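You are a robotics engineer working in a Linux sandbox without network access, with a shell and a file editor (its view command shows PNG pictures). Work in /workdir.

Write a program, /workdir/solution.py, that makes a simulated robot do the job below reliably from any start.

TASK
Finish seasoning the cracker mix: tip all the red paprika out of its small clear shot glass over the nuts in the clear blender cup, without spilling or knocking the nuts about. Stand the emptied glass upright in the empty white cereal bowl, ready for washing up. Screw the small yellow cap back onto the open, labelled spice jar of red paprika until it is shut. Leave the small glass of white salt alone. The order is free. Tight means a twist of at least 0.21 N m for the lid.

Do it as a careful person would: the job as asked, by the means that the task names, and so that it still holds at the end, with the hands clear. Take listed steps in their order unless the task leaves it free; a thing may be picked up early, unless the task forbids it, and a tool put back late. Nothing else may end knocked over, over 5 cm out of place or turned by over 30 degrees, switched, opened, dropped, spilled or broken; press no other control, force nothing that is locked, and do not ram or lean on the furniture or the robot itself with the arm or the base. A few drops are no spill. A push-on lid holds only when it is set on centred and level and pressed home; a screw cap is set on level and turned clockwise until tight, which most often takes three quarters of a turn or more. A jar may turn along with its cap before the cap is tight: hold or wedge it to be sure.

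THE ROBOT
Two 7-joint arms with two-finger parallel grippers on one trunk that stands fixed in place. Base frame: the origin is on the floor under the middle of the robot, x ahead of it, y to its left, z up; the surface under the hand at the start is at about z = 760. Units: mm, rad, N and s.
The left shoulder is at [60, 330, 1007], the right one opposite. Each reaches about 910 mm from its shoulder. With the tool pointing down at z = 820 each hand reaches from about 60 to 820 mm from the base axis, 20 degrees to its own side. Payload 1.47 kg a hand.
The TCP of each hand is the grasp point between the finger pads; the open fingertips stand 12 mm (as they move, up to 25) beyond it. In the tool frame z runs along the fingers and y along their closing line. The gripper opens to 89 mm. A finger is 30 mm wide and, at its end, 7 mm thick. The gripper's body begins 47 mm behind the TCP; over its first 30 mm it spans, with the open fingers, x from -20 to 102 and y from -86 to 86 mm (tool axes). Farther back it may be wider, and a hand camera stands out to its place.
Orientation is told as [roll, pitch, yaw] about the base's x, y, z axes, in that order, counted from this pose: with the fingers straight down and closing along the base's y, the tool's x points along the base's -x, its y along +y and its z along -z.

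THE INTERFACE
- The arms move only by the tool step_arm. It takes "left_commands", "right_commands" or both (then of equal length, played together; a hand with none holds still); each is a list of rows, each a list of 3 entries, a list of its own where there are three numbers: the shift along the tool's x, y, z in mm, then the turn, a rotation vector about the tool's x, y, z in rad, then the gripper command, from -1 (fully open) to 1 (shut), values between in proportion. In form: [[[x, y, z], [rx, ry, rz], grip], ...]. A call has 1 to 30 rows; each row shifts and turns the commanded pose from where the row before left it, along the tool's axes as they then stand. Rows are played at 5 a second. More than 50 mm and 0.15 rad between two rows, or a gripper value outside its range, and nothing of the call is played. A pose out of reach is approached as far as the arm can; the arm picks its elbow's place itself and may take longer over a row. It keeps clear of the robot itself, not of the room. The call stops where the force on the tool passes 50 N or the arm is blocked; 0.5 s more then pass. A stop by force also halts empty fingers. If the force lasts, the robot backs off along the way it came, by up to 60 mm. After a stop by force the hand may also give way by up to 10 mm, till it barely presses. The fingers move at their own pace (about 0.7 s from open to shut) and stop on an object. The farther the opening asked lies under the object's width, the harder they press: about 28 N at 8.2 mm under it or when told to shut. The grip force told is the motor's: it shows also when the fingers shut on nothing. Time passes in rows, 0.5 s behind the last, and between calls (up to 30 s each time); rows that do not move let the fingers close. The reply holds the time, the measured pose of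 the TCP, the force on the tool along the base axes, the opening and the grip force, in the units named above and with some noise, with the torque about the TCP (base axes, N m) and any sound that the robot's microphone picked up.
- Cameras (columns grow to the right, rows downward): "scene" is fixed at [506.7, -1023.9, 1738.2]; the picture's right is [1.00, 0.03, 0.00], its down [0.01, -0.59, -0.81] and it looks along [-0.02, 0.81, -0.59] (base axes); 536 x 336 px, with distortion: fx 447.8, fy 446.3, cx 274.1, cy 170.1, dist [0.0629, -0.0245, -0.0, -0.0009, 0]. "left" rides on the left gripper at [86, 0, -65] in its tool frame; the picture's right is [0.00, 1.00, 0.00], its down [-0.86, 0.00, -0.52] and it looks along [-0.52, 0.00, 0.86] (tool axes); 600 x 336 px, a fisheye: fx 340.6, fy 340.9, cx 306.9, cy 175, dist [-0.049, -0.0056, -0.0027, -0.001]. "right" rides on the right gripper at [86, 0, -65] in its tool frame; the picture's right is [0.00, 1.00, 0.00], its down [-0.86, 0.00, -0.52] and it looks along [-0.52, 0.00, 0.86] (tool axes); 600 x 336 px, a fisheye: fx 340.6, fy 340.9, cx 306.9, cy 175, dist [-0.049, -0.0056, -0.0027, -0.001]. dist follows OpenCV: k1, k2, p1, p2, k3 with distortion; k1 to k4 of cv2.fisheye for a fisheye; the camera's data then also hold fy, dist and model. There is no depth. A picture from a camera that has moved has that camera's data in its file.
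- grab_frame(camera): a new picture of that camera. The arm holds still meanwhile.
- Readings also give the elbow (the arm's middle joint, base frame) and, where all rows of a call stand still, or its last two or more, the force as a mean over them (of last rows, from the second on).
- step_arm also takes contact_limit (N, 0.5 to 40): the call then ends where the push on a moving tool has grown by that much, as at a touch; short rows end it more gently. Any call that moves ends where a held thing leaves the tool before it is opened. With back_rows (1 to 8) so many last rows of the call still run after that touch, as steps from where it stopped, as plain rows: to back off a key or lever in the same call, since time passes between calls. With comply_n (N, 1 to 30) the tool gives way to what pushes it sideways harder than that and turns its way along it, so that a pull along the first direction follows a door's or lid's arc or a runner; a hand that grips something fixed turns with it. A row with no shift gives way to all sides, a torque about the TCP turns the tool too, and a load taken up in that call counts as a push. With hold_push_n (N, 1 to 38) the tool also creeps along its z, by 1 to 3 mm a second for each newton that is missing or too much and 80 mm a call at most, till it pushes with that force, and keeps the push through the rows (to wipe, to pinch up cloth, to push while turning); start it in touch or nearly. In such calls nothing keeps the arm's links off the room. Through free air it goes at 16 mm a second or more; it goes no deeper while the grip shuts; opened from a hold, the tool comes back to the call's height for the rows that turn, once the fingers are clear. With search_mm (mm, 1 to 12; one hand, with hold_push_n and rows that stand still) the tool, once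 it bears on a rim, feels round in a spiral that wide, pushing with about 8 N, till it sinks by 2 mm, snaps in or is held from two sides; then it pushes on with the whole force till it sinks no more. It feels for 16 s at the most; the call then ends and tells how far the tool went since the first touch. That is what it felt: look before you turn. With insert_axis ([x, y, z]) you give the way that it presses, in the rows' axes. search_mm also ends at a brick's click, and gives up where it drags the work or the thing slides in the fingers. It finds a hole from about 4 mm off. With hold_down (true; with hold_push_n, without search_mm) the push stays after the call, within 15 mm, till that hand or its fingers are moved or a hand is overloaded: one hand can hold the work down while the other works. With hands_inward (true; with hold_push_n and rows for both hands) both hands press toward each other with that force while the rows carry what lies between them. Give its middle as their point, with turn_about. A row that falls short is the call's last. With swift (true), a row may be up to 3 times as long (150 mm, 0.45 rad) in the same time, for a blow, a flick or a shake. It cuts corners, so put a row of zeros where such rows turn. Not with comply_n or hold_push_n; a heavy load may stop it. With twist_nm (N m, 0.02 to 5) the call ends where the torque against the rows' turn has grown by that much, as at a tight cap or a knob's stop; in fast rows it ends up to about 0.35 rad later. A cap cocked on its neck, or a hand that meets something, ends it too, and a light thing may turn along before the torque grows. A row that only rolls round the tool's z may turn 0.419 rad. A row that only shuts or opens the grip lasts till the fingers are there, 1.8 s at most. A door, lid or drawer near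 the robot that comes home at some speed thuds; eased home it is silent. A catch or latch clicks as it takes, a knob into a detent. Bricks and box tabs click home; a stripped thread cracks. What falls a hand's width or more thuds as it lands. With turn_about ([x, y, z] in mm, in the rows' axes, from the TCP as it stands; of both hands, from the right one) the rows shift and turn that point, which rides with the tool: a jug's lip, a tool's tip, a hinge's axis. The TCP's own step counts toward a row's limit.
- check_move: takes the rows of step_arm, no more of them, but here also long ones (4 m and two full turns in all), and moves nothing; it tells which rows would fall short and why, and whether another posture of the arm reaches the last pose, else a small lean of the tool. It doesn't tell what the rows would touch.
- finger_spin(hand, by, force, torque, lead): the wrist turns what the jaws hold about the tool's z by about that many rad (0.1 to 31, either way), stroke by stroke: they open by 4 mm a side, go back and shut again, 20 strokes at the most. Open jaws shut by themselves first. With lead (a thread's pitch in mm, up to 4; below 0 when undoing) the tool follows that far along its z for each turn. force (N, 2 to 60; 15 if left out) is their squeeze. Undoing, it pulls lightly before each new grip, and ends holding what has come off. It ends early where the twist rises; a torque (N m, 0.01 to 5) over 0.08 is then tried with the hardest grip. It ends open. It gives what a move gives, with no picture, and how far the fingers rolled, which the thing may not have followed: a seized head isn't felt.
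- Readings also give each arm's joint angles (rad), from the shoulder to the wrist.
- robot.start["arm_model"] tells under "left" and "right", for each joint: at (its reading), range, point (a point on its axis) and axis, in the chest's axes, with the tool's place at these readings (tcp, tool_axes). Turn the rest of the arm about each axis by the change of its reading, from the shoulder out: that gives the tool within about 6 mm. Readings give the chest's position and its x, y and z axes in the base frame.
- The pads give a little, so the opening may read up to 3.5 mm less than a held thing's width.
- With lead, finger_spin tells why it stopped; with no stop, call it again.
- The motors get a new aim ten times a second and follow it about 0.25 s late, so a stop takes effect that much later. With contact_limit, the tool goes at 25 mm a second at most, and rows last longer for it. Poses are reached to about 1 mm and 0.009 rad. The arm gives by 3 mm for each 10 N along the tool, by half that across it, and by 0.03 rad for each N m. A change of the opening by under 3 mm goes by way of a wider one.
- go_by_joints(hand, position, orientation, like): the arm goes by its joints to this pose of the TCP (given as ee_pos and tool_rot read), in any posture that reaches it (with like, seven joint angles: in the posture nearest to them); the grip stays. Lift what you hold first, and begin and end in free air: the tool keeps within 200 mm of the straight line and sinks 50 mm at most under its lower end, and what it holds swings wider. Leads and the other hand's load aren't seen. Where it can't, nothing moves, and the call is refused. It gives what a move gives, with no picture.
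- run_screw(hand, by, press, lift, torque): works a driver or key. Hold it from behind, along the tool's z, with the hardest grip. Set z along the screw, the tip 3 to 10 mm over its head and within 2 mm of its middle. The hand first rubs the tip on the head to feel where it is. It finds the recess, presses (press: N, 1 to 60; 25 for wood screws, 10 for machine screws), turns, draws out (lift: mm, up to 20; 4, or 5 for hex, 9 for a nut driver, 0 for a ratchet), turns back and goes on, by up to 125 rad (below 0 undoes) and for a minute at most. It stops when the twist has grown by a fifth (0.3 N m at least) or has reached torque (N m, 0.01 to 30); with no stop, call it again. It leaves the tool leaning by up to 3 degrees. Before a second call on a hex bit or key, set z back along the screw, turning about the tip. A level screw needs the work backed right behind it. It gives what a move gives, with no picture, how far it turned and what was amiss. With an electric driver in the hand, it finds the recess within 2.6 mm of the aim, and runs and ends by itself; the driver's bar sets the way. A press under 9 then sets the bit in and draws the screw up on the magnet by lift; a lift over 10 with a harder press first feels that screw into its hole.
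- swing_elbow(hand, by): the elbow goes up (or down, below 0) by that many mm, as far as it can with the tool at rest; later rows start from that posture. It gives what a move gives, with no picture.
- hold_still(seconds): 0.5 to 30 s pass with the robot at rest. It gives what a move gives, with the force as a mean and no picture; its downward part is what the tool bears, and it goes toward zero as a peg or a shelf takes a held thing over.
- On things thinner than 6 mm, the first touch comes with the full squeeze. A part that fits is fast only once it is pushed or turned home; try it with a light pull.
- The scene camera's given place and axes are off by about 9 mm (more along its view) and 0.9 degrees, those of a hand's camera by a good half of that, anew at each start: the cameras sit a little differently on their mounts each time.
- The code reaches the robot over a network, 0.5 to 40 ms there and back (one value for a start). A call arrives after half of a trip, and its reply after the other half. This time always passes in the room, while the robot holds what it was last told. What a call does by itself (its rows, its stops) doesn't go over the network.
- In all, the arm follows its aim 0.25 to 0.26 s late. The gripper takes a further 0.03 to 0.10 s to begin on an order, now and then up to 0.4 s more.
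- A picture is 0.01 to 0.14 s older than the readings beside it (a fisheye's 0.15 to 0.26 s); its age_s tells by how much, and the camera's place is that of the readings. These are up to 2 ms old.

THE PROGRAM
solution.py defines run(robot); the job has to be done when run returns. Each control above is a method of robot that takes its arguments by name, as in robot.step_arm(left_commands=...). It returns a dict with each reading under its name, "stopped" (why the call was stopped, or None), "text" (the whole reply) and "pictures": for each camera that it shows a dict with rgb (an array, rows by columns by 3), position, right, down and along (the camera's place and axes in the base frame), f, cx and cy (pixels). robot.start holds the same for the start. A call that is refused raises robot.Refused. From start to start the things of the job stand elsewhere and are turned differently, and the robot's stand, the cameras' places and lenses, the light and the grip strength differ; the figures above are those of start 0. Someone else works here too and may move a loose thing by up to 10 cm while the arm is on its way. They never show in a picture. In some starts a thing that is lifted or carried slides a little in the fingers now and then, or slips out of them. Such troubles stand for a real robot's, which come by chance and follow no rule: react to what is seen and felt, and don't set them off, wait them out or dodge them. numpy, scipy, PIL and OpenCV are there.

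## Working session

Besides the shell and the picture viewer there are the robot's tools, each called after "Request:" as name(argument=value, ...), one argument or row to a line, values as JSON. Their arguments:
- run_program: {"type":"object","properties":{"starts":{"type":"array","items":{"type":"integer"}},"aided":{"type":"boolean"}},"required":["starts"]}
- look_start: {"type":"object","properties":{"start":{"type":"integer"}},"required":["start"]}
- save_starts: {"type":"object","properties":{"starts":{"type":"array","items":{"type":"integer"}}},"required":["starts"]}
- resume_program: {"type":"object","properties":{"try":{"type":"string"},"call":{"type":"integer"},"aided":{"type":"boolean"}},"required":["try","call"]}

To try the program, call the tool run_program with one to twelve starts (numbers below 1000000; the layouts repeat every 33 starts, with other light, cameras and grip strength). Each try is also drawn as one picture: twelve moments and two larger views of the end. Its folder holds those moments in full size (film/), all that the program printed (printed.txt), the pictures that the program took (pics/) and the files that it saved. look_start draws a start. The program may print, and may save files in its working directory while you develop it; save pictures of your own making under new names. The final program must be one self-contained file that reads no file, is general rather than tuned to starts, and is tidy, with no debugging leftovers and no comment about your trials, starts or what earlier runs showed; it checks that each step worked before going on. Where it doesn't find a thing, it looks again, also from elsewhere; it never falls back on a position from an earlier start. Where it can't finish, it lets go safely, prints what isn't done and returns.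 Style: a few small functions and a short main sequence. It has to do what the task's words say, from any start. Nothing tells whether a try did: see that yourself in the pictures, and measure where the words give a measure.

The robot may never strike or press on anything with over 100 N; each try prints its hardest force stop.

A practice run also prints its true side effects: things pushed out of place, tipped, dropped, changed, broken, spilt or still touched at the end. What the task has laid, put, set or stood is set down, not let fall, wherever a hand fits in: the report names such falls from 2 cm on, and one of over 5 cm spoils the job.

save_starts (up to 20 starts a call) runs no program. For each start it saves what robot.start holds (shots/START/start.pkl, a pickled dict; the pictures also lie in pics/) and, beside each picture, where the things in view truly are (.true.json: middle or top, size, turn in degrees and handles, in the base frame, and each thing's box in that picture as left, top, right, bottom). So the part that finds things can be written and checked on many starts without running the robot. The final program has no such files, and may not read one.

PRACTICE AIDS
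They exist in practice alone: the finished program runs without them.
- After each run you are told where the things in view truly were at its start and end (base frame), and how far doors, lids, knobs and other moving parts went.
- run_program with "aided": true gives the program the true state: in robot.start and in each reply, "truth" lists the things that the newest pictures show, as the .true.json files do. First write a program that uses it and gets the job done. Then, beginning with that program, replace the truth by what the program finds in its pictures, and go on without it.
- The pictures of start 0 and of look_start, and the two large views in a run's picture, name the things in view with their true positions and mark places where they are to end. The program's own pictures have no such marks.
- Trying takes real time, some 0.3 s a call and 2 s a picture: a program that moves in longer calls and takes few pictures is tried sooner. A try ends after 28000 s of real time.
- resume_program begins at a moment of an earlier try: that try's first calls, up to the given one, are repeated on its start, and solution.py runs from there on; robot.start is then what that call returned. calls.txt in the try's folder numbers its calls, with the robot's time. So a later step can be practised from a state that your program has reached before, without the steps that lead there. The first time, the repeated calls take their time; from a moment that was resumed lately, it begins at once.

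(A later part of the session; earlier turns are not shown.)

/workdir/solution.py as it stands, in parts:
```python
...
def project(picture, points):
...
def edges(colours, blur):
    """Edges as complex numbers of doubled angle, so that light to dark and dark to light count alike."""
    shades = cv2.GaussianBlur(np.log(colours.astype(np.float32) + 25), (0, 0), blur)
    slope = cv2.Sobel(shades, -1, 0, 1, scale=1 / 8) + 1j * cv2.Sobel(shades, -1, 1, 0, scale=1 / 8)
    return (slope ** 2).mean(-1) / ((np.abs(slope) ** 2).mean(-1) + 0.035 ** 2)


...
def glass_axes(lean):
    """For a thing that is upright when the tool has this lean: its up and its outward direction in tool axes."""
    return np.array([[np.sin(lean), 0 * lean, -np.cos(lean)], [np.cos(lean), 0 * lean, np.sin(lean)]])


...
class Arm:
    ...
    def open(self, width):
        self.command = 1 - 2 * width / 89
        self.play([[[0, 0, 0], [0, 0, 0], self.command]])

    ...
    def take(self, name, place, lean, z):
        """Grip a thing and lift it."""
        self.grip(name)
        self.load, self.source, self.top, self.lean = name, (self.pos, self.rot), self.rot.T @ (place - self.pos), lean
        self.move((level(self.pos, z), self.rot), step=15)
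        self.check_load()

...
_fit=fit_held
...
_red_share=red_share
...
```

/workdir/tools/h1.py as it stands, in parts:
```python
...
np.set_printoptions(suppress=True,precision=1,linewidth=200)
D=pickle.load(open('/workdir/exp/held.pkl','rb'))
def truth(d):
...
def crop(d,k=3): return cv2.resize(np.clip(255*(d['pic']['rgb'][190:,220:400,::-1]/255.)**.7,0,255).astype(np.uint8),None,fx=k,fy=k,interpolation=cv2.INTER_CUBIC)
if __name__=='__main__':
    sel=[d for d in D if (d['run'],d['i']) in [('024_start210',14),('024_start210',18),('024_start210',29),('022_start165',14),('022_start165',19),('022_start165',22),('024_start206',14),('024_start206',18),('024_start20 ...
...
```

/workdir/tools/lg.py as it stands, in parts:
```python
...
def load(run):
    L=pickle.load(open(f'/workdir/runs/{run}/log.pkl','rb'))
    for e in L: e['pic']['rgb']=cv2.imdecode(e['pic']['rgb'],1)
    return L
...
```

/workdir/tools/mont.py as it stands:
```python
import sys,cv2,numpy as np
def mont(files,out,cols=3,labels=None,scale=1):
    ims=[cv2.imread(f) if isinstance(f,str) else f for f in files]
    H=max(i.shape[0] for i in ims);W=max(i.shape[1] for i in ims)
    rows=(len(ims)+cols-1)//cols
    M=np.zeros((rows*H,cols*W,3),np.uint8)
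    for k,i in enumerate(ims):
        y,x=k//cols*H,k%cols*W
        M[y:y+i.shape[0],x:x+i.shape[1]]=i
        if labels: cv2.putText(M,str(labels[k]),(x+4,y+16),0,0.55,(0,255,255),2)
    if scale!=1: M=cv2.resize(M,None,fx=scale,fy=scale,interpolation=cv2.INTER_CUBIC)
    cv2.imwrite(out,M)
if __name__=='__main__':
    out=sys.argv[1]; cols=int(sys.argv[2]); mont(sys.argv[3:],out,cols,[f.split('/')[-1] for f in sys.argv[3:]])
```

View /workdir/view/a.png

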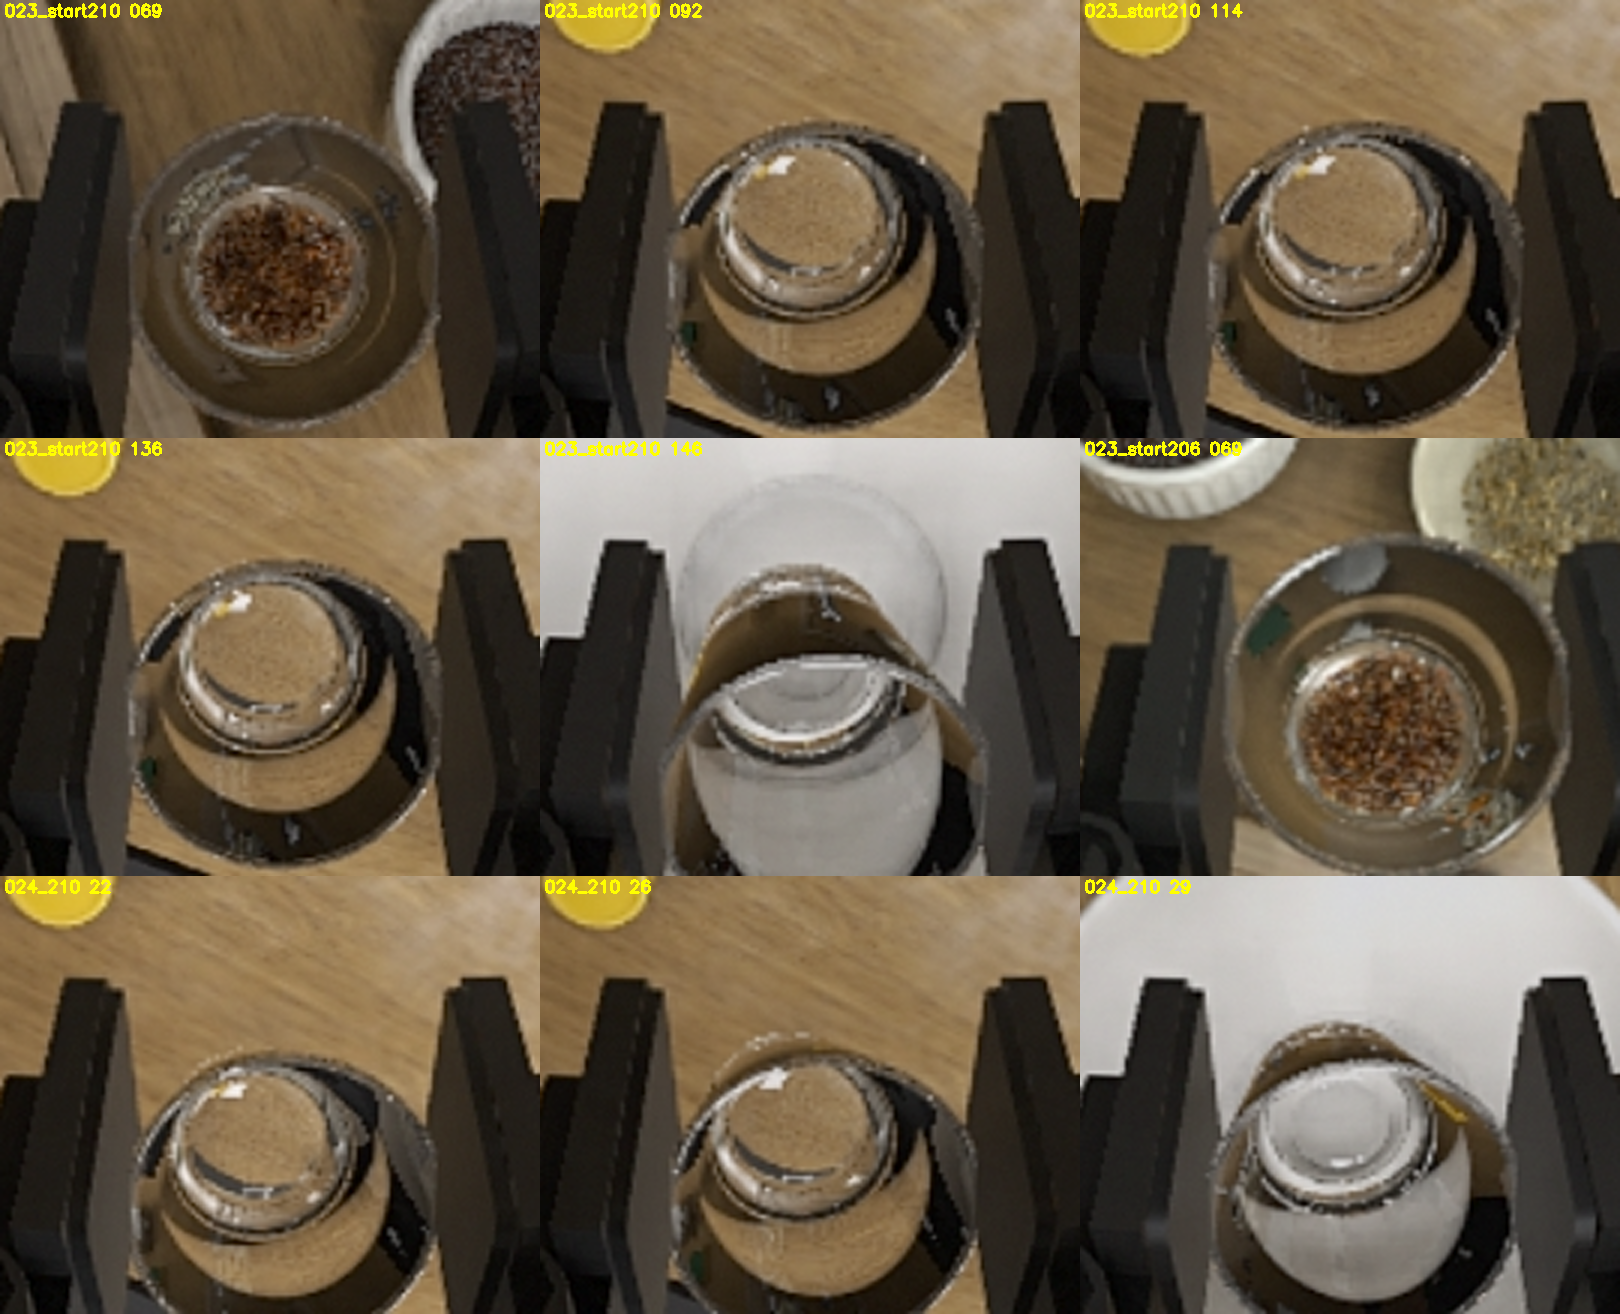

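```bash
cd /workdir && cat > tools/h2.py <<'EOF'
import sys,pickle,numpy as np,cv2; sys.path[:0]=['/workdir','/workdir/tools']
import solution as S
from h1 import D,crop
from mont import mont
# after-pour pictures
sel=[d for d in D if 'has_paprika' in d['tag']]
ims=[];lab=[]
for d in sel:
    top,lean=S._fit(d['pic'],d['pos'],d['rot'],'paprika',d['top'],d['lean'])
    r=S._red_share(d['pic'],d['pos'],d['rot'],top,lean)
    print(d['run'],d['i'],round(r,4),d['tilt'],end=' | ')
    if r>0.00015:
        im=crop(d); rgb=d['pic']['rgb'].astype(float); red=np.log((rgb[...,0]+10)/(rgb[...,1]+10)); m=np.median(red[d['pic']['free']>0])
        for y,x in zip(*np.nonzero((red>m+0.17)[190:,220:400])): cv2.rectangle(im,(x*3-1,y*3-1),(x*3+3,y*3+3),(255,255,0),1)
        ims.append(im); lab.append(f"{d['run']} {d['i']} {r:.4f}")
mont(ims[:12],'/workdir/view/a.png',4,lab[:12],scale=0.85)
EOF
python3 tools/h2.py
```

```text
017_start0 40 0.1304 26 | 017_start0 43 0.0023 45 | 017_start14 16 0.0695 12 | 017_start14 19 0.0005 41 | 017_start2 16 0.0999 12 | 017_start2 19 0.0046 36 | 017_start20 16 0.0811 22 | 017_start20 19 0.0 55 | 017_start25 16 0.1193 22 | 017_start25 19 0.0 54 | 017_start9 16 0.0731 22 | 017_start9 19 0.0 55 | 018_start101 19 0.0 55 | 018_start109 19 0.0 53 | 018_start115 19 0.0 49 | 020_start132 33 0.0 55 | 020_start144 19 0.0 55 | 020_start145 19 0.0 55 | 020_start147 19 0.0 55 | 020_start149 19 0.0 49 | 020_start150 19 0.0 55 | 020_start151 19 0.0 55 | 020_start153 19 0.0 52 | 020_start154 19 0.0 47 | 020_start155 19 0.0 55 | 020_start158 19 0.0 55 | 022_start165 19 0.0001 39 | 022_start166 19 0.0 55 | 022_start168 19 0.0 55 | 022_start169 19 0.0 55 | 022_start170 19 0.0002 55 | 022_start171 19 0.0 49 | 022_start192 19 0.0 50 | 022_start193 19 0.0 55 | 022_start194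 19 0.0 50 | 022_start195 19 0.0 54 | 022_start196 19 0.0 55 | 022_start197 33 0.0 52 | 024_start206 18 0.0 53 | 024_start210 18 0.0056 42 | 024_start210 22 0.002 38 | 024_start210 26 0.0005 35 | 
```

View /workdir/view/a.png

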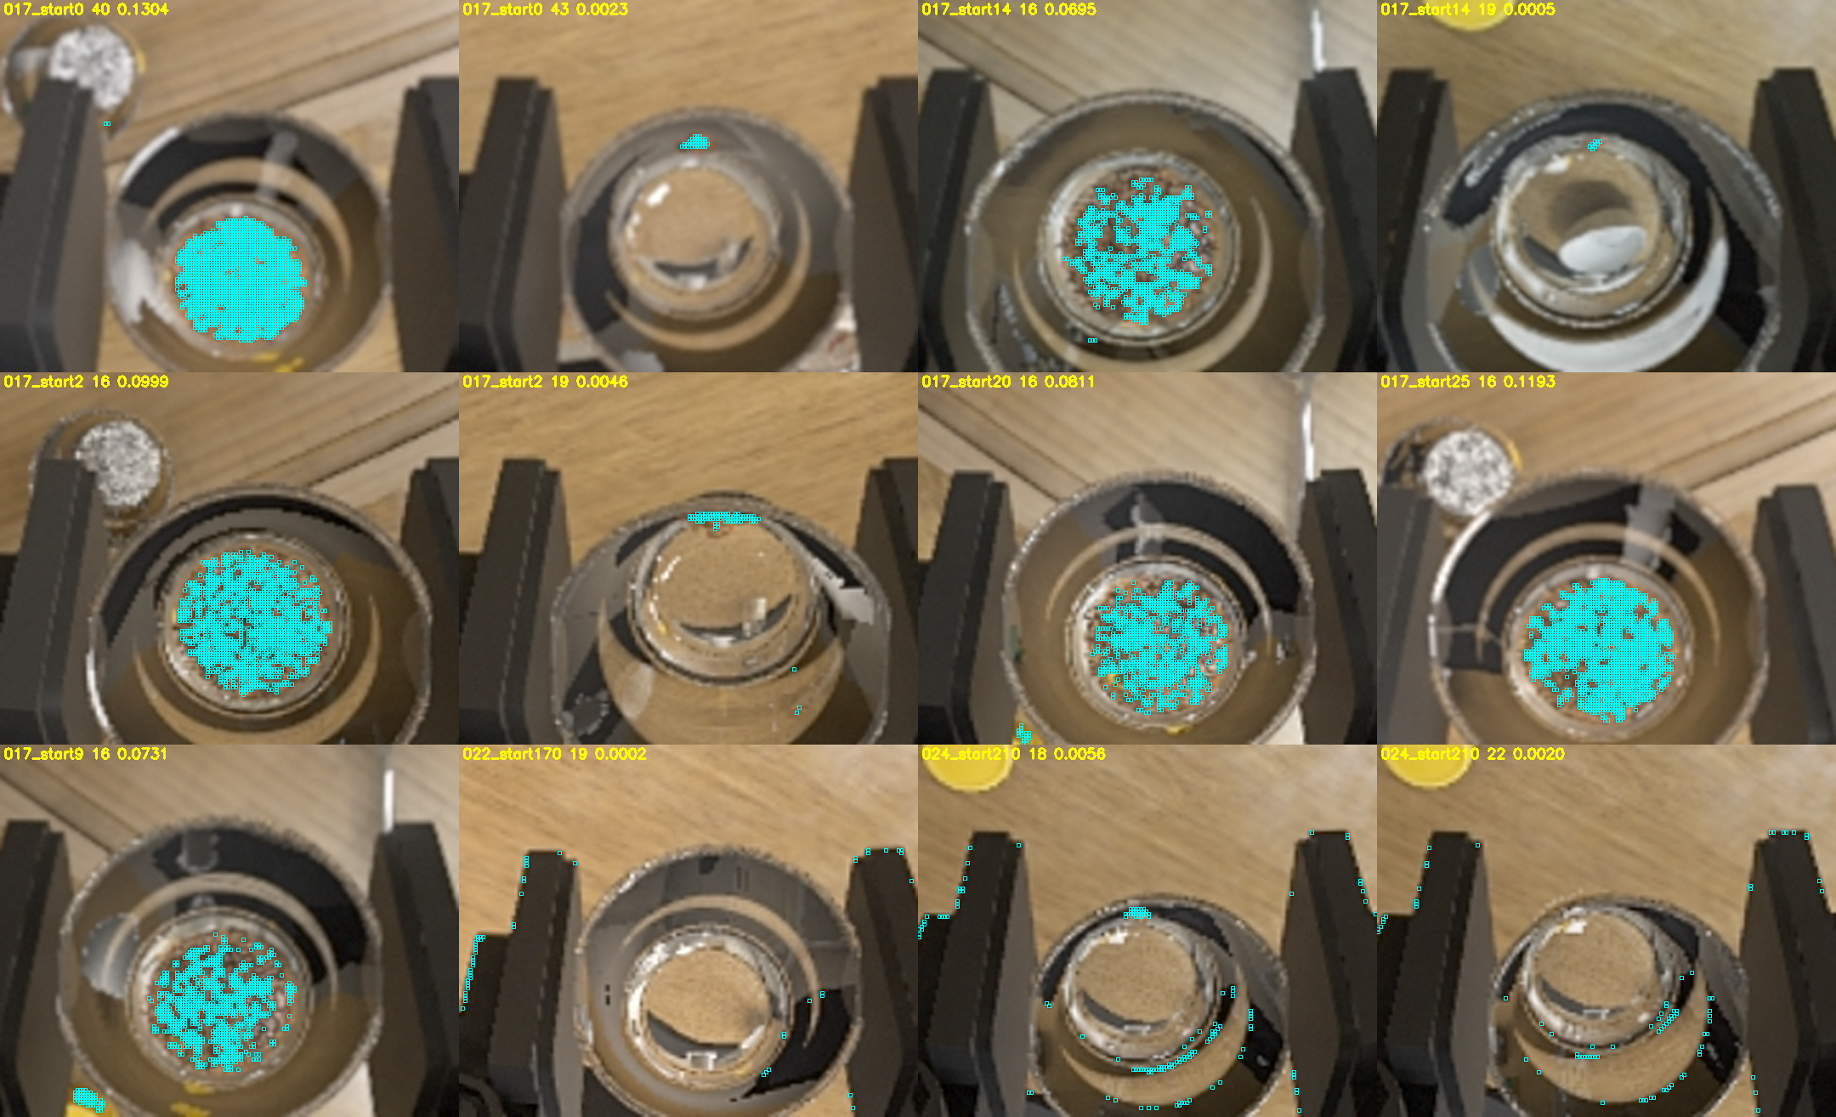

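```bash
cd /workdir && cat > tools/h3.py <<'EOF'
import sys,pickle,itertools,numpy as np,cv2; sys.path[:0]=['/workdir','/workdir/tools']
import solution as S
from solution import edges,project,glass_axes
from multiprocessing import Pool
np.set_printoptions(suppress=True,precision=1,linewidth=200)
D=pickle.load(open('/workdir/exp/held.pkl','rb'))
prev={}
for d in D:
    last=prev.get(d['run'],np.degrees(d['lean']))
    if 'take' in d['tag']: last=d['own']-3
    l=min(d['cand'],key=lambda l:abs(l-last)) if d['tilt']>2 else d['own']
    prev[d['run']]=l; d['L']=np.radians(l); d['T']=d['c']+28*glass_axes(d['L'])[0]
turns=np.linspace(0,2*np.pi,60,endpoint=False)[:,None]
def ringscore(d,field,poses,radius,height):
    up,out=glass_axes(poses[:,3]).transpose(0,2,1)[:,:,None]
    ring=poses[:,None,:3]+height*up+radius*(np.cos(turns)*out+np.sin(turns)*[0,1,0])
    px=project(d['pic'],d['pos']+ring@d['rot'].T).astype(np.float32)
    ac=(np.roll(px,1,1)-np.roll(px,-1,1))@[1,1j]
    f=cv2.remap(field,px,None,cv2.INTER_LINEAR)@[1,1j]
    return (f*(ac/np.abs(ac))**2).real
def fld(d,b=1.2): return edges(d['pic']['rgb'],b).astype(np.complex64)[...,None].view(np.float32)
def rimfit(d):
    f=fld(d); up,out=glass_axes(d['L'])
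    g=np.array(list(itertools.product(np.arange(-16,16.1,1),np.arange(-4,4.1,.4),np.arange(-3,3.1,.4))))
    poses=np.c_[d['T']*[1,0,1]+g[:,:1]*up+g[:,1:2]*out+g[:,2:]*[0,1,0],np.full(len(g),d['L'])]
    res=[]
    for rs in ((20.5,),(20,),(19.3,),(19,20.7)):
        s=sum(ringscore(d,f,poses,r,0).mean(1) for r in rs)/len(rs); res.append([*g[s.argmax()],s.max()*100])
    return res
if __name__=='__main__':
    E=[d for d in D if d['run']>='017' and 'check_load' in d['tag']]
    R=np.array(Pool(8).map(rimfit,E)); print(len(E))
    for k in range(R.shape[1]): print(k,'mean',R[:,k].mean(0),'sd',R[:,k].std(0),'pct',np.percentile(R[:,k,0],[0,5,50,95,100]))
    last=None
    for d,r in zip(E,R):
        if d['run']!=last: print('\n'+d['run'],end=' '); last=d['run']
        print(r[1,:3],end=' ')
EOF
nproc; time python3 tools/h3.py
```

```text
2
140
0 mean [-7.  -0.3  0.7 68.8] sd [ 2.2  1.2  0.6 10.8] pct [-12.   -9.1  -7.   -3.   10. ]
1 mean [-4.4 -0.4  0.7 68.8] sd [ 2.1  1.   0.6 10.7] pct [-16.  -7.  -4.  -1.   0.]
2 mean [-1.  -0.5  0.6 68.9] sd [ 3.6  1.   0.8 10.5] pct [-16.   -4.5   0.    3.    4. ]
3 mean [-0.9 -0.6  0.7 57.3] sd [2.7 0.9 0.6 9. ] pct [-16.  -5.   0.   1.   3.]

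017_start0 [-3.  -0.8  1. ] [-4.  -0.8  0.6] [-6.  -0.8  1. ] [-7. -2.  1.] 
017_start14 [-4.  -0.8  0.2] [ 0.  -1.6  1. ] [-16.   -0.8  -3. ] [-2.  -1.2  0.6] 
017_start2 [-3.  -2.   0.6] [-5.  -1.2  1. ] [-16.   -1.6  -1.4] [-6.  -2.8  1.8] 
017_start20 [-4.  -0.4  1.4] [-4.   0.4  1. ] [-4.   0.4  1.8] [-5.   1.2  1.4] 
017_start25 [-6.  -1.6  0.6] [-4.  -0.4  0.6] [-3.   0.4  0.2] [-5.  -0.4  1. ] 
017_start9 [-5.   0.8  1. ] [-4.   1.2  0.2] [-8.   2.4  2.2] [-4.   1.2  0.6] 
018_start101 [-5.  -1.2  1. ] [-4.  -0.   0.2] [-4.   0.4  0.2] [-6.  -1.2  0.6] 
018_start109 [-5. -2.  1.] [-5.  -1.2  0.6] [-4.  -0.8  0.2] [-4. -2.  1.] 
018_start115 [-4.   0.4  0.6] [-4.  -0.   0.6] [-4.   0.4  0.2] [-3.  -1.6  0.2] 
020_start132 [-5.   0.4  0.6] [-6.   0.8  1.4] [-5.   0.8  1.4] [-5.  -0.   1.4] 
020_start144 [-3.  -0.   0.6] [-4.   0.8  0.2] [-3.   1.2  0.6] [-3.   0.8  0.2] 
020_start145 [-4.  -0.  -0.2] [-4. -0. -1.] [-2.   1.2 -0.6] [-3.   1.2 -0.6] 
020_start147 [-4.  -1.2  1. ] [-3.  -1.2  1. ] [-3.  -0.8  1. ] [-5.  -0.8  1. ] 
020_start149 [ 0.  -3.2  1. ] [-5.  -0.8  1.4] [-6.  -0.   1.4] [-8.  -1.2  0.6] 
020_start150 [ 0.  -2.4  1. ] [-5.  -0.4  1. ] [-1.  -1.2  1.4] [-4.  -0.   0.2] 
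020_start151 [-4.  -1.6 -0.6] [-3.  -2.  -0.2] [-3.  -0.8 -0.2] [-6.  -0.4  0.2] 
020_start153 [-4.  -1.2  0.6] [-4.  -0.   0.6] [-4.   0.4  0.6] [-4.  -0.8  0.2] 
020_start154 [-5.  -0.   0.6] [-5.   0.8  0.6] [-5.  -0.  -0.2] [-3.   0.8  1.4] 
020_start155 [-4.  -0.8  1. ] [-4.  -1.2  0.6] [-4.  -0.4  0.6] [-5.  -0.8  0.2] 
020_start158 [-7.  -0.4  0.6] [-3.  -0.4  1. ] [-4.   0.8  1.4] [-6.  -1.6  1. ] 
022_start165 [-6.  -0.   0.6] [-4.   0.4  0.2] [0.  2.  0.2] [-7.  -1.6  0.2] 
022_start166 [ 0.  -1.6  0.2] [-1.  -0.  -0.2] [-4.   0.4  1. ] [-6.  -1.2  0.6] 
022_start168 [-6. -0.  1.] [-4.  -0.   0.6] [-4.   0.4  1. ] [-6. -0.  1.] 
022_start169 [-4.   0.4  0.6] [-3.   1.2  0.6] [-1.   1.6  0.6] [-4.   0.4  0.6] 
022_start170 [-6.   0.4  0.6] [-5.   0.8  1. ] [-7.   2.4  1.4] [-5.   0.8  1.4] 
022_start171 [-1.  -2.4  1. ] [-4.  -0.4  0.6] [-5.  -0.4  0.6] [-3.  -1.6  0.6] 
022_start192 [-4.  -0.8  0.2] [-5.  -0.8 -0.2] [-5.  -0.   0.2] [-7.  -0.8  0.2] 
022_start193 [-4.  -1.2  1. ] [-5.  -0.4  1. ] [-4.   0.4  1.4] [-5.  -0.4  1. ] 
022_start194 [-5.  -0.8  0.2] [-4.  -0.   0.6] [-5.   0.4  0.6] [-7.  -1.6  1.8] 
022_start195 [-5.  -0.8  1. ] [-4.  -0.   0.6] [-3.  -0.4  1. ] [-5.  -2.4  0.6] 
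022_start196 [-4.  -0.4  1. ] [-5.   0.4  1. ] [-4.   0.4  1.4] [-5.  -0.4  0.6] 
022_start197 [-4.   0.4  0.6] [-3.  -0.   0.2] [-4.  -0.4  0.2] [-3.  -1.2  0.2] 
024_start206 [-4.   0.4  0.6] [-4.   0.4  0.6] [-4.   0.8  0.6] [-6.  -1.2  1. ] 
024_start210 [-7.  -1.6  1. ] [-8.  -1.2  1. ] [-6.  -1.2  1.4] [-3.  -0.4  0.6] [0.  1.6 1.4] [-4.  -2.4  0.6] [-1.  -0.4  1. ] [-4.  -0.8  1. ] 
real	0m22.892s
user	0m33.399s
sys	0m11.046s
```

```bash
cd /workdir && cat > tools/h4.py <<'EOF'
from h3 import *
E=[d for d in D if d['run']>='017' and 'check_load' in d['tag']]
RS=np.arange(10,22,.4); HS=np.arange(-60,3,2.)
def one(d):
    f=fld(d,1.0); up,out=glass_axes(d['L'])
    g=np.array(list(itertools.product(np.arange(-3,3.1,.3),np.arange(-2,2.5,.3))))
    poses=np.c_[d['T']*[1,0,1]+g[:,:1]*out+g[:,1:]*[0,1,0],np.full(len(g),d['L'])]
    p=poses[ringscore(d,f,poses,19.25,0).mean(1).argmax()][None]
    return [[ringscore(d,f,p,r,h).mean() for r in RS] for h in HS]
M=np.array(Pool(2).map(one,E))
turned=np.array([d['L']<np.radians(44) for d in E]); print(turned.sum())
im=np.concatenate([M[~turned].mean(0),np.zeros((len(HS),2)),M[turned].mean(0)],1)
im=cv2.applyColorMap(np.clip(im*350,0,255).astype(np.uint8),cv2.COLORMAP_TURBO); im=cv2.resize(im,None,fx=16,fy=16,interpolation=cv2.INTER_NEAREST)
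for i,h in enumerate(HS[::2]): cv2.putText(im,str(int(h)),(482,i*32+13),0,.4,(255,255,255))
for i,r in enumerate(RS[::5]):
    for o in (0,32*16): cv2.putText(im,str(round(r)),(o+i*80,12),0,.4,(255,255,255))
cv2.imwrite('/workdir/view/a.png',im)
EOF
cd tools && python3 h4.py
```

```text
18
```

View /workdir/view/a.png

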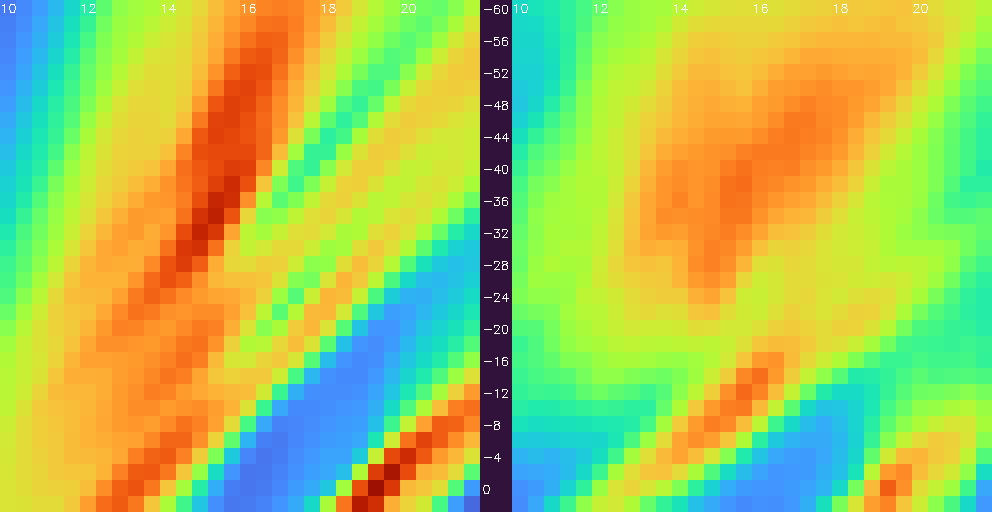

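```bash
cd /workdir && cat > tools/h5.py <<'EOF'
from h3 import *
import time
E=[d for d in D if d['run']>='017']
def fit(d,top,lean,rings,stiff,blur):
    f=fld(d,blur)
    start=best=np.r_[top,lean]
    up,out=glass_axes(lean); axes=np.array([[*up,0],[*out,0],[0,1,0,0],[0,0,0,1]])
    for span,counts in (([24,6,1.6,.6],(13,11,5,25)),([3,1,.8,.05],(7,7,7,7))):
        steps=np.array(list(itertools.product(*[np.linspace(-s,s,n) for s,n in zip(span,counts)])))
        poses=best+steps@axes
        s=-np.linalg.norm((poses-start)@axes.T*stiff,axis=1)
        for r,h in rings: s+=ringscore(d,f,poses,r,h).mean(1)/len(rings)
        best=poses[s.argmax()]
    return best
CFG=[([(19.2,0),(15.3,-37)],(.003,.01,.02,.1),1.0),([(19.2,0),(19.2,0),(15.3,-37),(16,-48)],(.003,.01,.02,.1),1.0),([(19.2,0),(15.3,-37),(16,-48)],(.003,.01,.02,.05),1.2),([(19.2,0),(15.3,-37)],(.003,.01,.02,.05),1.3)]
def one(d):
    first=[e for e in E if e['run']==d['run'] and e['i']<=d['i'] and 'take' in e['tag']][-1]
    res=[]
    for c in CFG:
        b=fit(d,first['top'],first['lean'],*c); up,out=glass_axes(d['L']); e=b[:3]-d['T']
        res.append([e@up,e@out,b[1],np.degrees(b[3]-d['L'])])
    return res
if __name__=='__main__':
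    E=[d for d in E if 'check_load' in d['tag']]
    R=np.array(Pool(2).map(one,E))
    for k in range(len(CFG)):
        print(k,'mean',R[:,k].mean(0),'sd',R[:,k].std(0))
        for d,r in zip(E,R[:,k]):
            if abs(r[0])>4.5 or abs(r[3])>7: print('    ',d['run'],d['i'],r,d['T'],np.degrees(d['L']).round(),d['tilt'],round(d['own']))
EOF
cd tools && time python3 h5.py
```

```text
0 mean [-0.3 -0.5  0.5 -0.3] sd [4.7 1.2 0.6 3. ]
     017_start14 22 [-22.9  -2.1  -0.5   3.7] [ 5.3 -2.1 -2.4] 36.0 6 42
     018_start109 22 [-18.9   1.6  -0.9   7.2] [ 2.4 -1.1  6.2] 49.0 3 52
     018_start115 22 [-27.3  -1.4  -1.7   1.3] [ 1.4 -2.   2. ] 40.0 8 48
     020_start147 22 [-0.8 -1.2  0.6 -7.4] [ 3.4 -0.7  8. ] 56.0 3 53
     020_start151 19 [ 2.2 -1.6  0.1 -7.8] [ 3.6 -0.   7.9] 55.0 55 0
     020_start154 19 [ 0.3  0.4 -0.   7.2] [2.6 1.8 7.4] 47.0 47 0
     020_start158 22 [-23.9   3.6   0.1   8.3] [ 1.6 -1.2  7.9] 51.0 3 54
     022_start165 19 [5.1 2.8 0.4 3.3] [-6.9  0.7 12.6] 39.0 39 0
     022_start171 19 [ 0.  -1.   1.  -7.5] [ 3.9 -2.3  7. ] 49.0 49 0
     022_start171 22 [ 0.2 -0.3  0.7  9.1] [ 2.9 -1.9  5.9] 44.0 5 49
     022_start197 36 [ 0.9 -1.8  0.1 -7.6] [ 4.1 -1.4  8.3] 55.0 3 52
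     024_start210 14 [-11.    3.7  -0.7  11.2] [-12.1  -1.9   8.7] 44.0 11 55
     024_start210 24 [ 4.8  0.5  0.9 -2.2] [-11.1  -2.1   9.7] 40.0 7 33
     024_start210 26 [-15.8   0.1  -2.    3.9] [-12.2  -2.4   9.1] 35.0 35 0
     024_start210 29 [-16.4  -0.1  -0.7   7.9] [-12.7  -1.7   7.9] 32.0 18 50
1 mean [-0.5 -0.6  0.5 -0.6] sd [5.1 1.3 0.6 2.9]
     017_start14 22 [-23.9  -2.3  -0.5   5.6] [ 5.3 -2.1 -2.4] 36.0 6 42
     018_start109 22 [-18.9   1.1  -1.2   6.2] [ 2.4 -1.1  6.2] 49.0 3 52
     018_start115 22 [-27.3  -1.4  -1.7   2.3] [ 1.4 -2.   2. ] 40.0 8 48
     020_start147 22 [-0.8 -1.6  0.6 -7.4] [ 3.4 -0.7  8. ] 56.0 3 53
     020_start149 14 [ 3.4 -4.4  1.3 -7.6] [3.1 0.7 8.7] 55.0 1 55
     020_start151 19 [ 1.2 -1.3 -0.1 -7.8] [ 3.6 -0.   7.9] 55.0 55 0
     020_start158 22 [-22.9   3.    0.4   6.4] [ 1.6 -1.2  7.9] 51.0 3 54
     022_start165 19 [5.1 2.9 0.1 4.3] [-6.9  0.7 12.6] 39.0 39 0
     022_start192 22 [-21.8   0.7  -1.5   5.2] [ 0.4 -2.3  6.6] 46.0 3 49
     024_start210 14 [-10.    3.9  -0.7  11.2] [-12.1  -1.9   8.7] 44.0 11 55
     024_start210 24 [4.8 0.5 0.9 0.7] [-11.1  -2.1   9.7] 40.0 7 33
     024_start210 26 [-14.8   0.4  -1.8   5.8] [-12.2  -2.4   9.1] 35.0 35 0
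     024_start210 29 [-16.7  -1.9  -1.5   1.2] [-12.7  -1.7   7.9] 32.0 18 50
2 mean [-0.7 -0.5  0.4 -0.2] sd [5.2 1.5 0.8 2.9]
     017_start14 22 [-23.9  -2.3  -0.5   5.6] [ 5.3 -2.1 -2.4] 36.0 6 42
     018_start109 22 [-18.9   1.4  -0.9   6.2] [ 2.4 -1.1  6.2] 49.0 3 52
     018_start115 22 [-27.3  -1.4  -1.7   2.3] [ 1.4 -2.   2. ] 40.0 8 48
     020_start147 22 [-1.8 -1.6  0.3 -7.4] [ 3.4 -0.7  8. ] 56.0 3 53
     020_start149 14 [ 3.4 -4.4  1.  -7.6] [3.1 0.7 8.7] 55.0 1 55
     020_start150 19 [ 4.7 -2.4  1.7 -2.9] [3.7 0.5 8.3] 55.0 55 0
     020_start158 22 [-22.9   3.    0.4   6.4] [ 1.6 -1.2  7.9] 51.0 3 54
     022_start192 22 [-21.8   0.7  -1.5   5.2] [ 0.4 -2.3  6.6] 46.0 3 49
     024_start210 14 [-7.2  4.8 -1.  11.2] [-12.1  -1.9   8.7] 44.0 11 55
     024_start210 18 [ 1.8  7.6 -1.5 10. ] [-11.6  -2.4   8.6] 42.0 42 0
     024_start210 20 [-15.7   2.   -2.3   6.1] [-12.   -1.7   9.3] 42.0 9 33
     024_start210 22 [-17.9   2.5  -1.8   7.6] [-12.2  -2.7   8.2] 38.0 38 0
     024_start210 24 [4.8 0.5 0.9 0.7] [-11.1  -2.1   9.7] 40.0 7 33
     024_start210 26 [-11.9   1.2  -2.    5.8] [-12.2  -2.4   9.1] 35.0 35 0
     024_start210 29 [-11.6   1.4  -2.3   5.1] [-12.7  -1.7   7.9] 32.0 18 50
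3 mean [-0.3 -0.5  0.5 -0.2] sd [4.4 1.2 0.6 2.5]
     017_start14 22 [-22.9  -2.1  -0.5   3.7] [ 5.3 -2.1 -2.4] 36.0 6 42
     018_start115 22 [-27.3  -1.4  -1.7   1.3] [ 1.4 -2.   2. ] 40.0 8 48
     020_start147 22 [-0.8 -1.6  0.6 -7.4] [ 3.4 -0.7  8. ] 56.0 3 53
     020_start158 22 [-22.9   3.    0.4   7.3] [ 1.6 -1.2  7.9] 51.0 3 54
     022_start165 19 [5.1 2.8 0.1 3.3] [-6.9  0.7 12.6] 39.0 39 0
     022_start171 19 [ 0.  -1.   1.  -7.5] [ 3.9 -2.3  7. ] 49.0 49 0
     022_start197 36 [ 0.9 -1.8  0.1 -7.6] [ 4.1 -1.4  8.3] 55.0 3 52
     024_start210 14 [-11.    3.7  -0.7  11.2] [-12.1  -1.9   8.7] 44.0 11 55
     024_start210 22 [ 5.1  2.7  1.2 -0. ] [-12.2  -2.7   8.2] 38.0 38 0
     024_start210 24 [ 5.9  0.1  0.1 -3.1] [-11.1  -2.1   9.7] 40.0 7 33
     024_start210 26 [-13.9   0.8  -2.    3.9] [-12.2  -2.4   9.1] 35.0 35 0
     024_start210 29 [-17.   -1.2  -1.5   3.2] [-12.7  -1.7   7.9] 32.0 18 50
real	1m31.722s
user	2m25.726s
sys	0m32.625s
```

```bash
cd /workdir && cat > tools/h6.py <<'EOF'
from h3 import *
import time
E=[d for d in D if d['run']>='017' and 'check_load' in d['tag']]
def search(d,f,start,spans,rings,stiff):
    best=start
    up,out=glass_axes(start[3]); axes=np.array([[*up,0],[*out,0],[0,1,0,0],[0,0,0,1]])
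    for span,counts in spans:
        steps=np.array(list(itertools.product(*[np.linspace(-s,s,n) for s,n in zip(span,counts)])))
        poses=best+steps@axes
        s=-np.linalg.norm((poses-start)@axes.T*stiff,axis=1)
        for r,h in rings: s+=ringscore(d,f,poses,r,h).mean(1)/len(rings)
        best=poses[s.argmax()]
    return best
CFG=[([(19.2,0),(15.3,-37)],(.003,.01,.02,.05),1.3),([(19.2,0),(15.3,-37)],(.006,.01,.02,.1),1.3),([(19.2,0),(19.2,0),(15.3,-37)],(.006,.01,.02,.1),1.0),([(19.2,0),(19.2,0),(15.3,-37)],(.006,.01,.02,.05),1.6)]
def one(run):
    ds=[d for d in E if d['run']==run]; res=[]
    for rings,stiff,blur in CFG:
        fs=[fld(d,blur) for d in ds]; out_=[]
        y=search(ds[0],fs[0],np.r_[ds[0]['T']*[1,0,1],ds[0]['L']],[([2,3,2.5,0],(5,13,17,1))],[(19.2,0)],(0,0,0,0))[1]
        for d,f in zip(ds,fs):
            if 'take' in d['tag']: b=np.r_[d['top'][0],y,d['top'][2],d['lean']]
            b=search(d,f,b,[([20,8,0,.6],(17,17,1,25)),([2.5,1,0,.05],(7,7,1,7))],rings,stiff)
            up,out=glass_axes(d['L']); e=b[:3]-d['T']; out_.append([e@up,e@out,b[1],np.degrees(b[3]-d['L'])])
        res.append(out_)
    return np.array(res).transpose(1,0,2)
if __name__=='__main__':
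    R=np.concatenate(Pool(2).map(one,sorted({d['run'] for d in E})))
    for k in range(len(CFG)):
        print(k,'mean',R[:,k].mean(0),'sd',R[:,k].std(0))
        for d,r in zip(E,R[:,k]):
            if abs(r[0])>4.5 or abs(r[3])>8: print('    ',d['run'],d['i'],r,d['T'],np.degrees(d['L']).round(),d['tilt'],round(d['own']))
EOF
cd tools && time python3 h6.py
```

```text
0 mean [ 0.4 -0.6  0.7 -0.8] sd [2.8 1.  0.5 2.7]
     017_start0 46 [-24.4  -1.5   0.9   2. ] [-9.  -0.9 11.9] 39.0 5 44
     017_start14 19 [ 6.5 -0.9  0.3  0.1] [ 6.2 -1.2 -1.9] 41.0 41 0
     017_start14 22 [ 8.4  0.6  0.3 -2.1] [ 5.3 -2.1 -2.4] 36.0 6 42
     017_start2 14 [-5.5 -1.1  0.6 -0.1] [3.5 1.  1.2] 45.0 2 45
     020_start154 19 [5.1 1.5 0.9 5.2] [2.6 1.8 7.4] 47.0 47 0
     020_start158 22 [-4.7 -0.2  0.3  4.5] [ 1.6 -1.2  7.9] 51.0 3 54
     022_start165 19 [5.2 2.6 0.3 3.3] [-6.9  0.7 12.6] 39.0 39 0
     024_start206 21 [-1.  -2.1  0.6 -8.8] [ 3.8 -1.8  9.1] 56.0 3 53
     024_start210 24 [ 5.3  0.5  0.9 -2.2] [-11.1  -2.1   9.7] 40.0 7 33
1 mean [ 0.8 -0.5  0.7 -0.7] sd [1.6 1.  0.5 2.7]
     017_start14 19 [5.5 1.  0.3 3. ] [ 6.2 -1.2 -1.9] 41.0 41 0
     017_start14 22 [ 8.3  0.6  0.3 -2.1] [ 5.3 -2.1 -2.4] 36.0 6 42
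     020_start154 19 [5.1 1.5 0.9 5.2] [2.6 1.8 7.4] 47.0 47 0
     022_start165 19 [5.1 2.8 0.3 3.3] [-6.9  0.7 12.6] 39.0 39 0
     024_start210 24 [ 5.3  0.5  0.9 -2.2] [-11.1  -2.1   9.7] 40.0 7 33
2 mean [ 0.8 -0.6  0.8 -0.8] sd [1.5 1.1 0.5 2.8]
     020_start153 19 [  0.1  -0.4   0.9 -10.1] [ 2.6 -0.2  6.8] 52.0 52 0
     020_start154 19 [5.1 1.5 0.9 5.2] [2.6 1.8 7.4] 47.0 47 0
     022_start165 19 [5.1 2.8 0.3 3.3] [-6.9  0.7 12.6] 39.0 39 0
     024_start206 21 [-1.  -2.   0.6 -8.8] [ 3.8 -1.8  9.1] 56.0 3 53
     024_start210 24 [ 4.5  0.4  0.9 -2.2] [-11.1  -2.1   9.7] 40.0 7 33
3 mean [ 0.3 -0.5  0.7 -0.4] sd [2.5 1.  0.5 2.2]
     017_start0 46 [-21.2  -0.5   0.9   3. ] [-9.  -0.9 11.9] 39.0 5 44
     017_start14 19 [ 5.7 -1.3  0.3  0.1] [ 6.2 -1.2 -1.9] 41.0 41 0
     017_start14 22 [ 8.4  0.2  0.3 -2.1] [ 5.3 -2.1 -2.4] 36.0 6 42
     022_start165 19 [5.2 2.6 0.3 3.3] [-6.9  0.7 12.6] 39.0 39 0
real	0m35.662s
user	0m46.658s
sys	0m17.316s
```

```bash
cd /workdir && cat > tools/h7.py <<'EOF'
from h6 import *
CFG=[([(19.2,0),(15.3,-37)],(.006,.01,.02,.1),1.3,.7,0),([(19.2,0),(15.3,-37)],(.006,.01,.1,.1),1.3,0,1.5),([(19.2,0),(15.3,-37)],(.006,.01,.02,.1),1.3,0,0),([(19.2,0),(15.3,-37)],(.008,.01,.05,.1),1.2,0,1.5)]
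def one(run):
    ds=[d for d in E if d['run']==run]; res=[]
    for rings,stiff,blur,y,dy in CFG:
        fs=[fld(d,blur) for d in ds]; out_=[]
        for d,f in zip(ds,fs):
            if 'take' in d['tag']: b=np.r_[d['top'][0],y,d['top'][2],d['lean']]
            b=search(d,f,b,[([20,8,dy,.6],(17,17,5 if dy else 1,25)),([2.5,1,dy/4,.05],(7,7,3 if dy else 1,7))],rings,stiff)
            up,out=glass_axes(d['L']); e=b[:3]-d['T']; out_.append([e@up,e@out,b[1],np.degrees(b[3]-d['L'])])
        res.append(out_)
    return np.array(res).transpose(1,0,2)
if __name__=='__main__':
    R=np.concatenate(Pool(2).map(one,sorted({d['run'] for d in E})))
    for k in range(len(CFG)):
        print(k,'mean',R[:,k].mean(0),'sd',R[:,k].std(0))
        for d,r in zip(E,R[:,k]):
            if abs(r[0])>5.5 or abs(r[3])>8: print('    ',d['run'],d['i'],r,d['T'],np.degrees(d['L']).round(),d['tilt'],round(d['own']))
EOF
cd tools && time python3 h7.py
```

```text
multiprocessing.pool.RemoteTraceback: 
"""
Traceback (most recent call last):
  File "/workdir/tools/h7.py", line 9, in one
    b=search(d,f,b,[([20,8,dy,.6],(17,17,5 if dy else 1,25)),([2.5,1,dy/4,.05],(7,7,3 if dy else 1,7))],rings,stiff)
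  File "/workdir/tools/h6.py", line 11, in search
    for r,h in rings: s+=ringscore(d,f,poses,r,h).mean(1)/len(rings)
                         ~~~~~~~~~^^^^^^^^^^^^^^^
  File "/workdir/tools/h3.py", line 19, in ringscore
    f=cv2.remap(field,px,None,cv2.INTER_LINEAR)@[1,1j]
      ~~~~~~~~~^^^^^^^^^^^^^^^^^^^^^^^^^^^^^^^^
cv2.error: OpenCV(4.12.0) /io/opencv/modules/imgproc/src/imgwarp.cpp:1713: error: (-215:Assertion failed) dst.cols < SHRT_MAX && dst.rows < SHRT_MAX && src.cols < SHRT_MAX && src.rows < SHRT_MAX in function 'remap'

"""

The above exception was the direct cause of the following exception:

Traceback (most recent call last):
  File "/workdir/tools/h7.py", line 14, in <module>
    R=np.concatenate(Pool(2).map(one,sorted({d['run'] for d in E})))
                     ~~~~~~~~~~~^^^^^^^^^^^^^^^^^^^^^^^^^^^^^^^^^^^
cv2.error: OpenCV(4.12.0) /io/opencv/modules/imgproc/src/imgwarp.cpp:1713: error: (-215:Assertion failed) dst.cols < SHRT_MAX && dst.rows < SHRT_MAX && src.cols < SHRT_MAX && src.rows < SHRT_MAX in function 'remap'


real	0m3.297s
user	0m4.273s
sys	0m1.576s
```

```bash
cd /workdir/tools && sed -i 's/(17,17,5 if dy else 1,25)/(15,15,5 if dy else 1,25)/' h7.py && time python3 h7.py
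```

```text
0 mean [ 0.5 -0.6  0.7 -0.6] sd [2.1 1.  0.  2.5]
     017_start14 19 [14.2 -1.4  0.7 -6.6] [ 6.2 -1.2 -1.9] 41.0 41 0
     017_start14 22 [14.3  0.7  0.7 -3. ] [ 5.3 -2.1 -2.4] 36.0 6 42
     022_start165 19 [-5.8 -2.   0.7 -4.3] [-6.9  0.7 12.6] 39.0 39 0
1 mean [ 0.2 -0.5  0.5 -0.3] sd [2.2 1.  0.4 2.3]
     017_start0 46 [-20.6   0.   -0.4   5.8] [-9.  -0.9 11.9] 39.0 5 44
2 mean [ 0.8 -0.6  0.  -0.6] sd [2.1 1.1 0.  2.7]
     017_start2 22 [ 3.7 -3.8  0.  -9.2] [4.5 1.7 1.2] 42.0 4 38
     017_start20 19 [ 8.4 -2.4  0.  -4.8] [2.5 0.2 7.2] 55.0 55 0
     020_start153 19 [ -2.3  -0.6   0.  -10.1] [ 2.6 -0.2  6.8] 52.0 52 0
3 mean [ 0.4 -0.6  0.6 -0.5] sd [1.1 1.  0.4 2.3]
real	1m2.071s
user	1m24.793s
sys	0m23.794s
```

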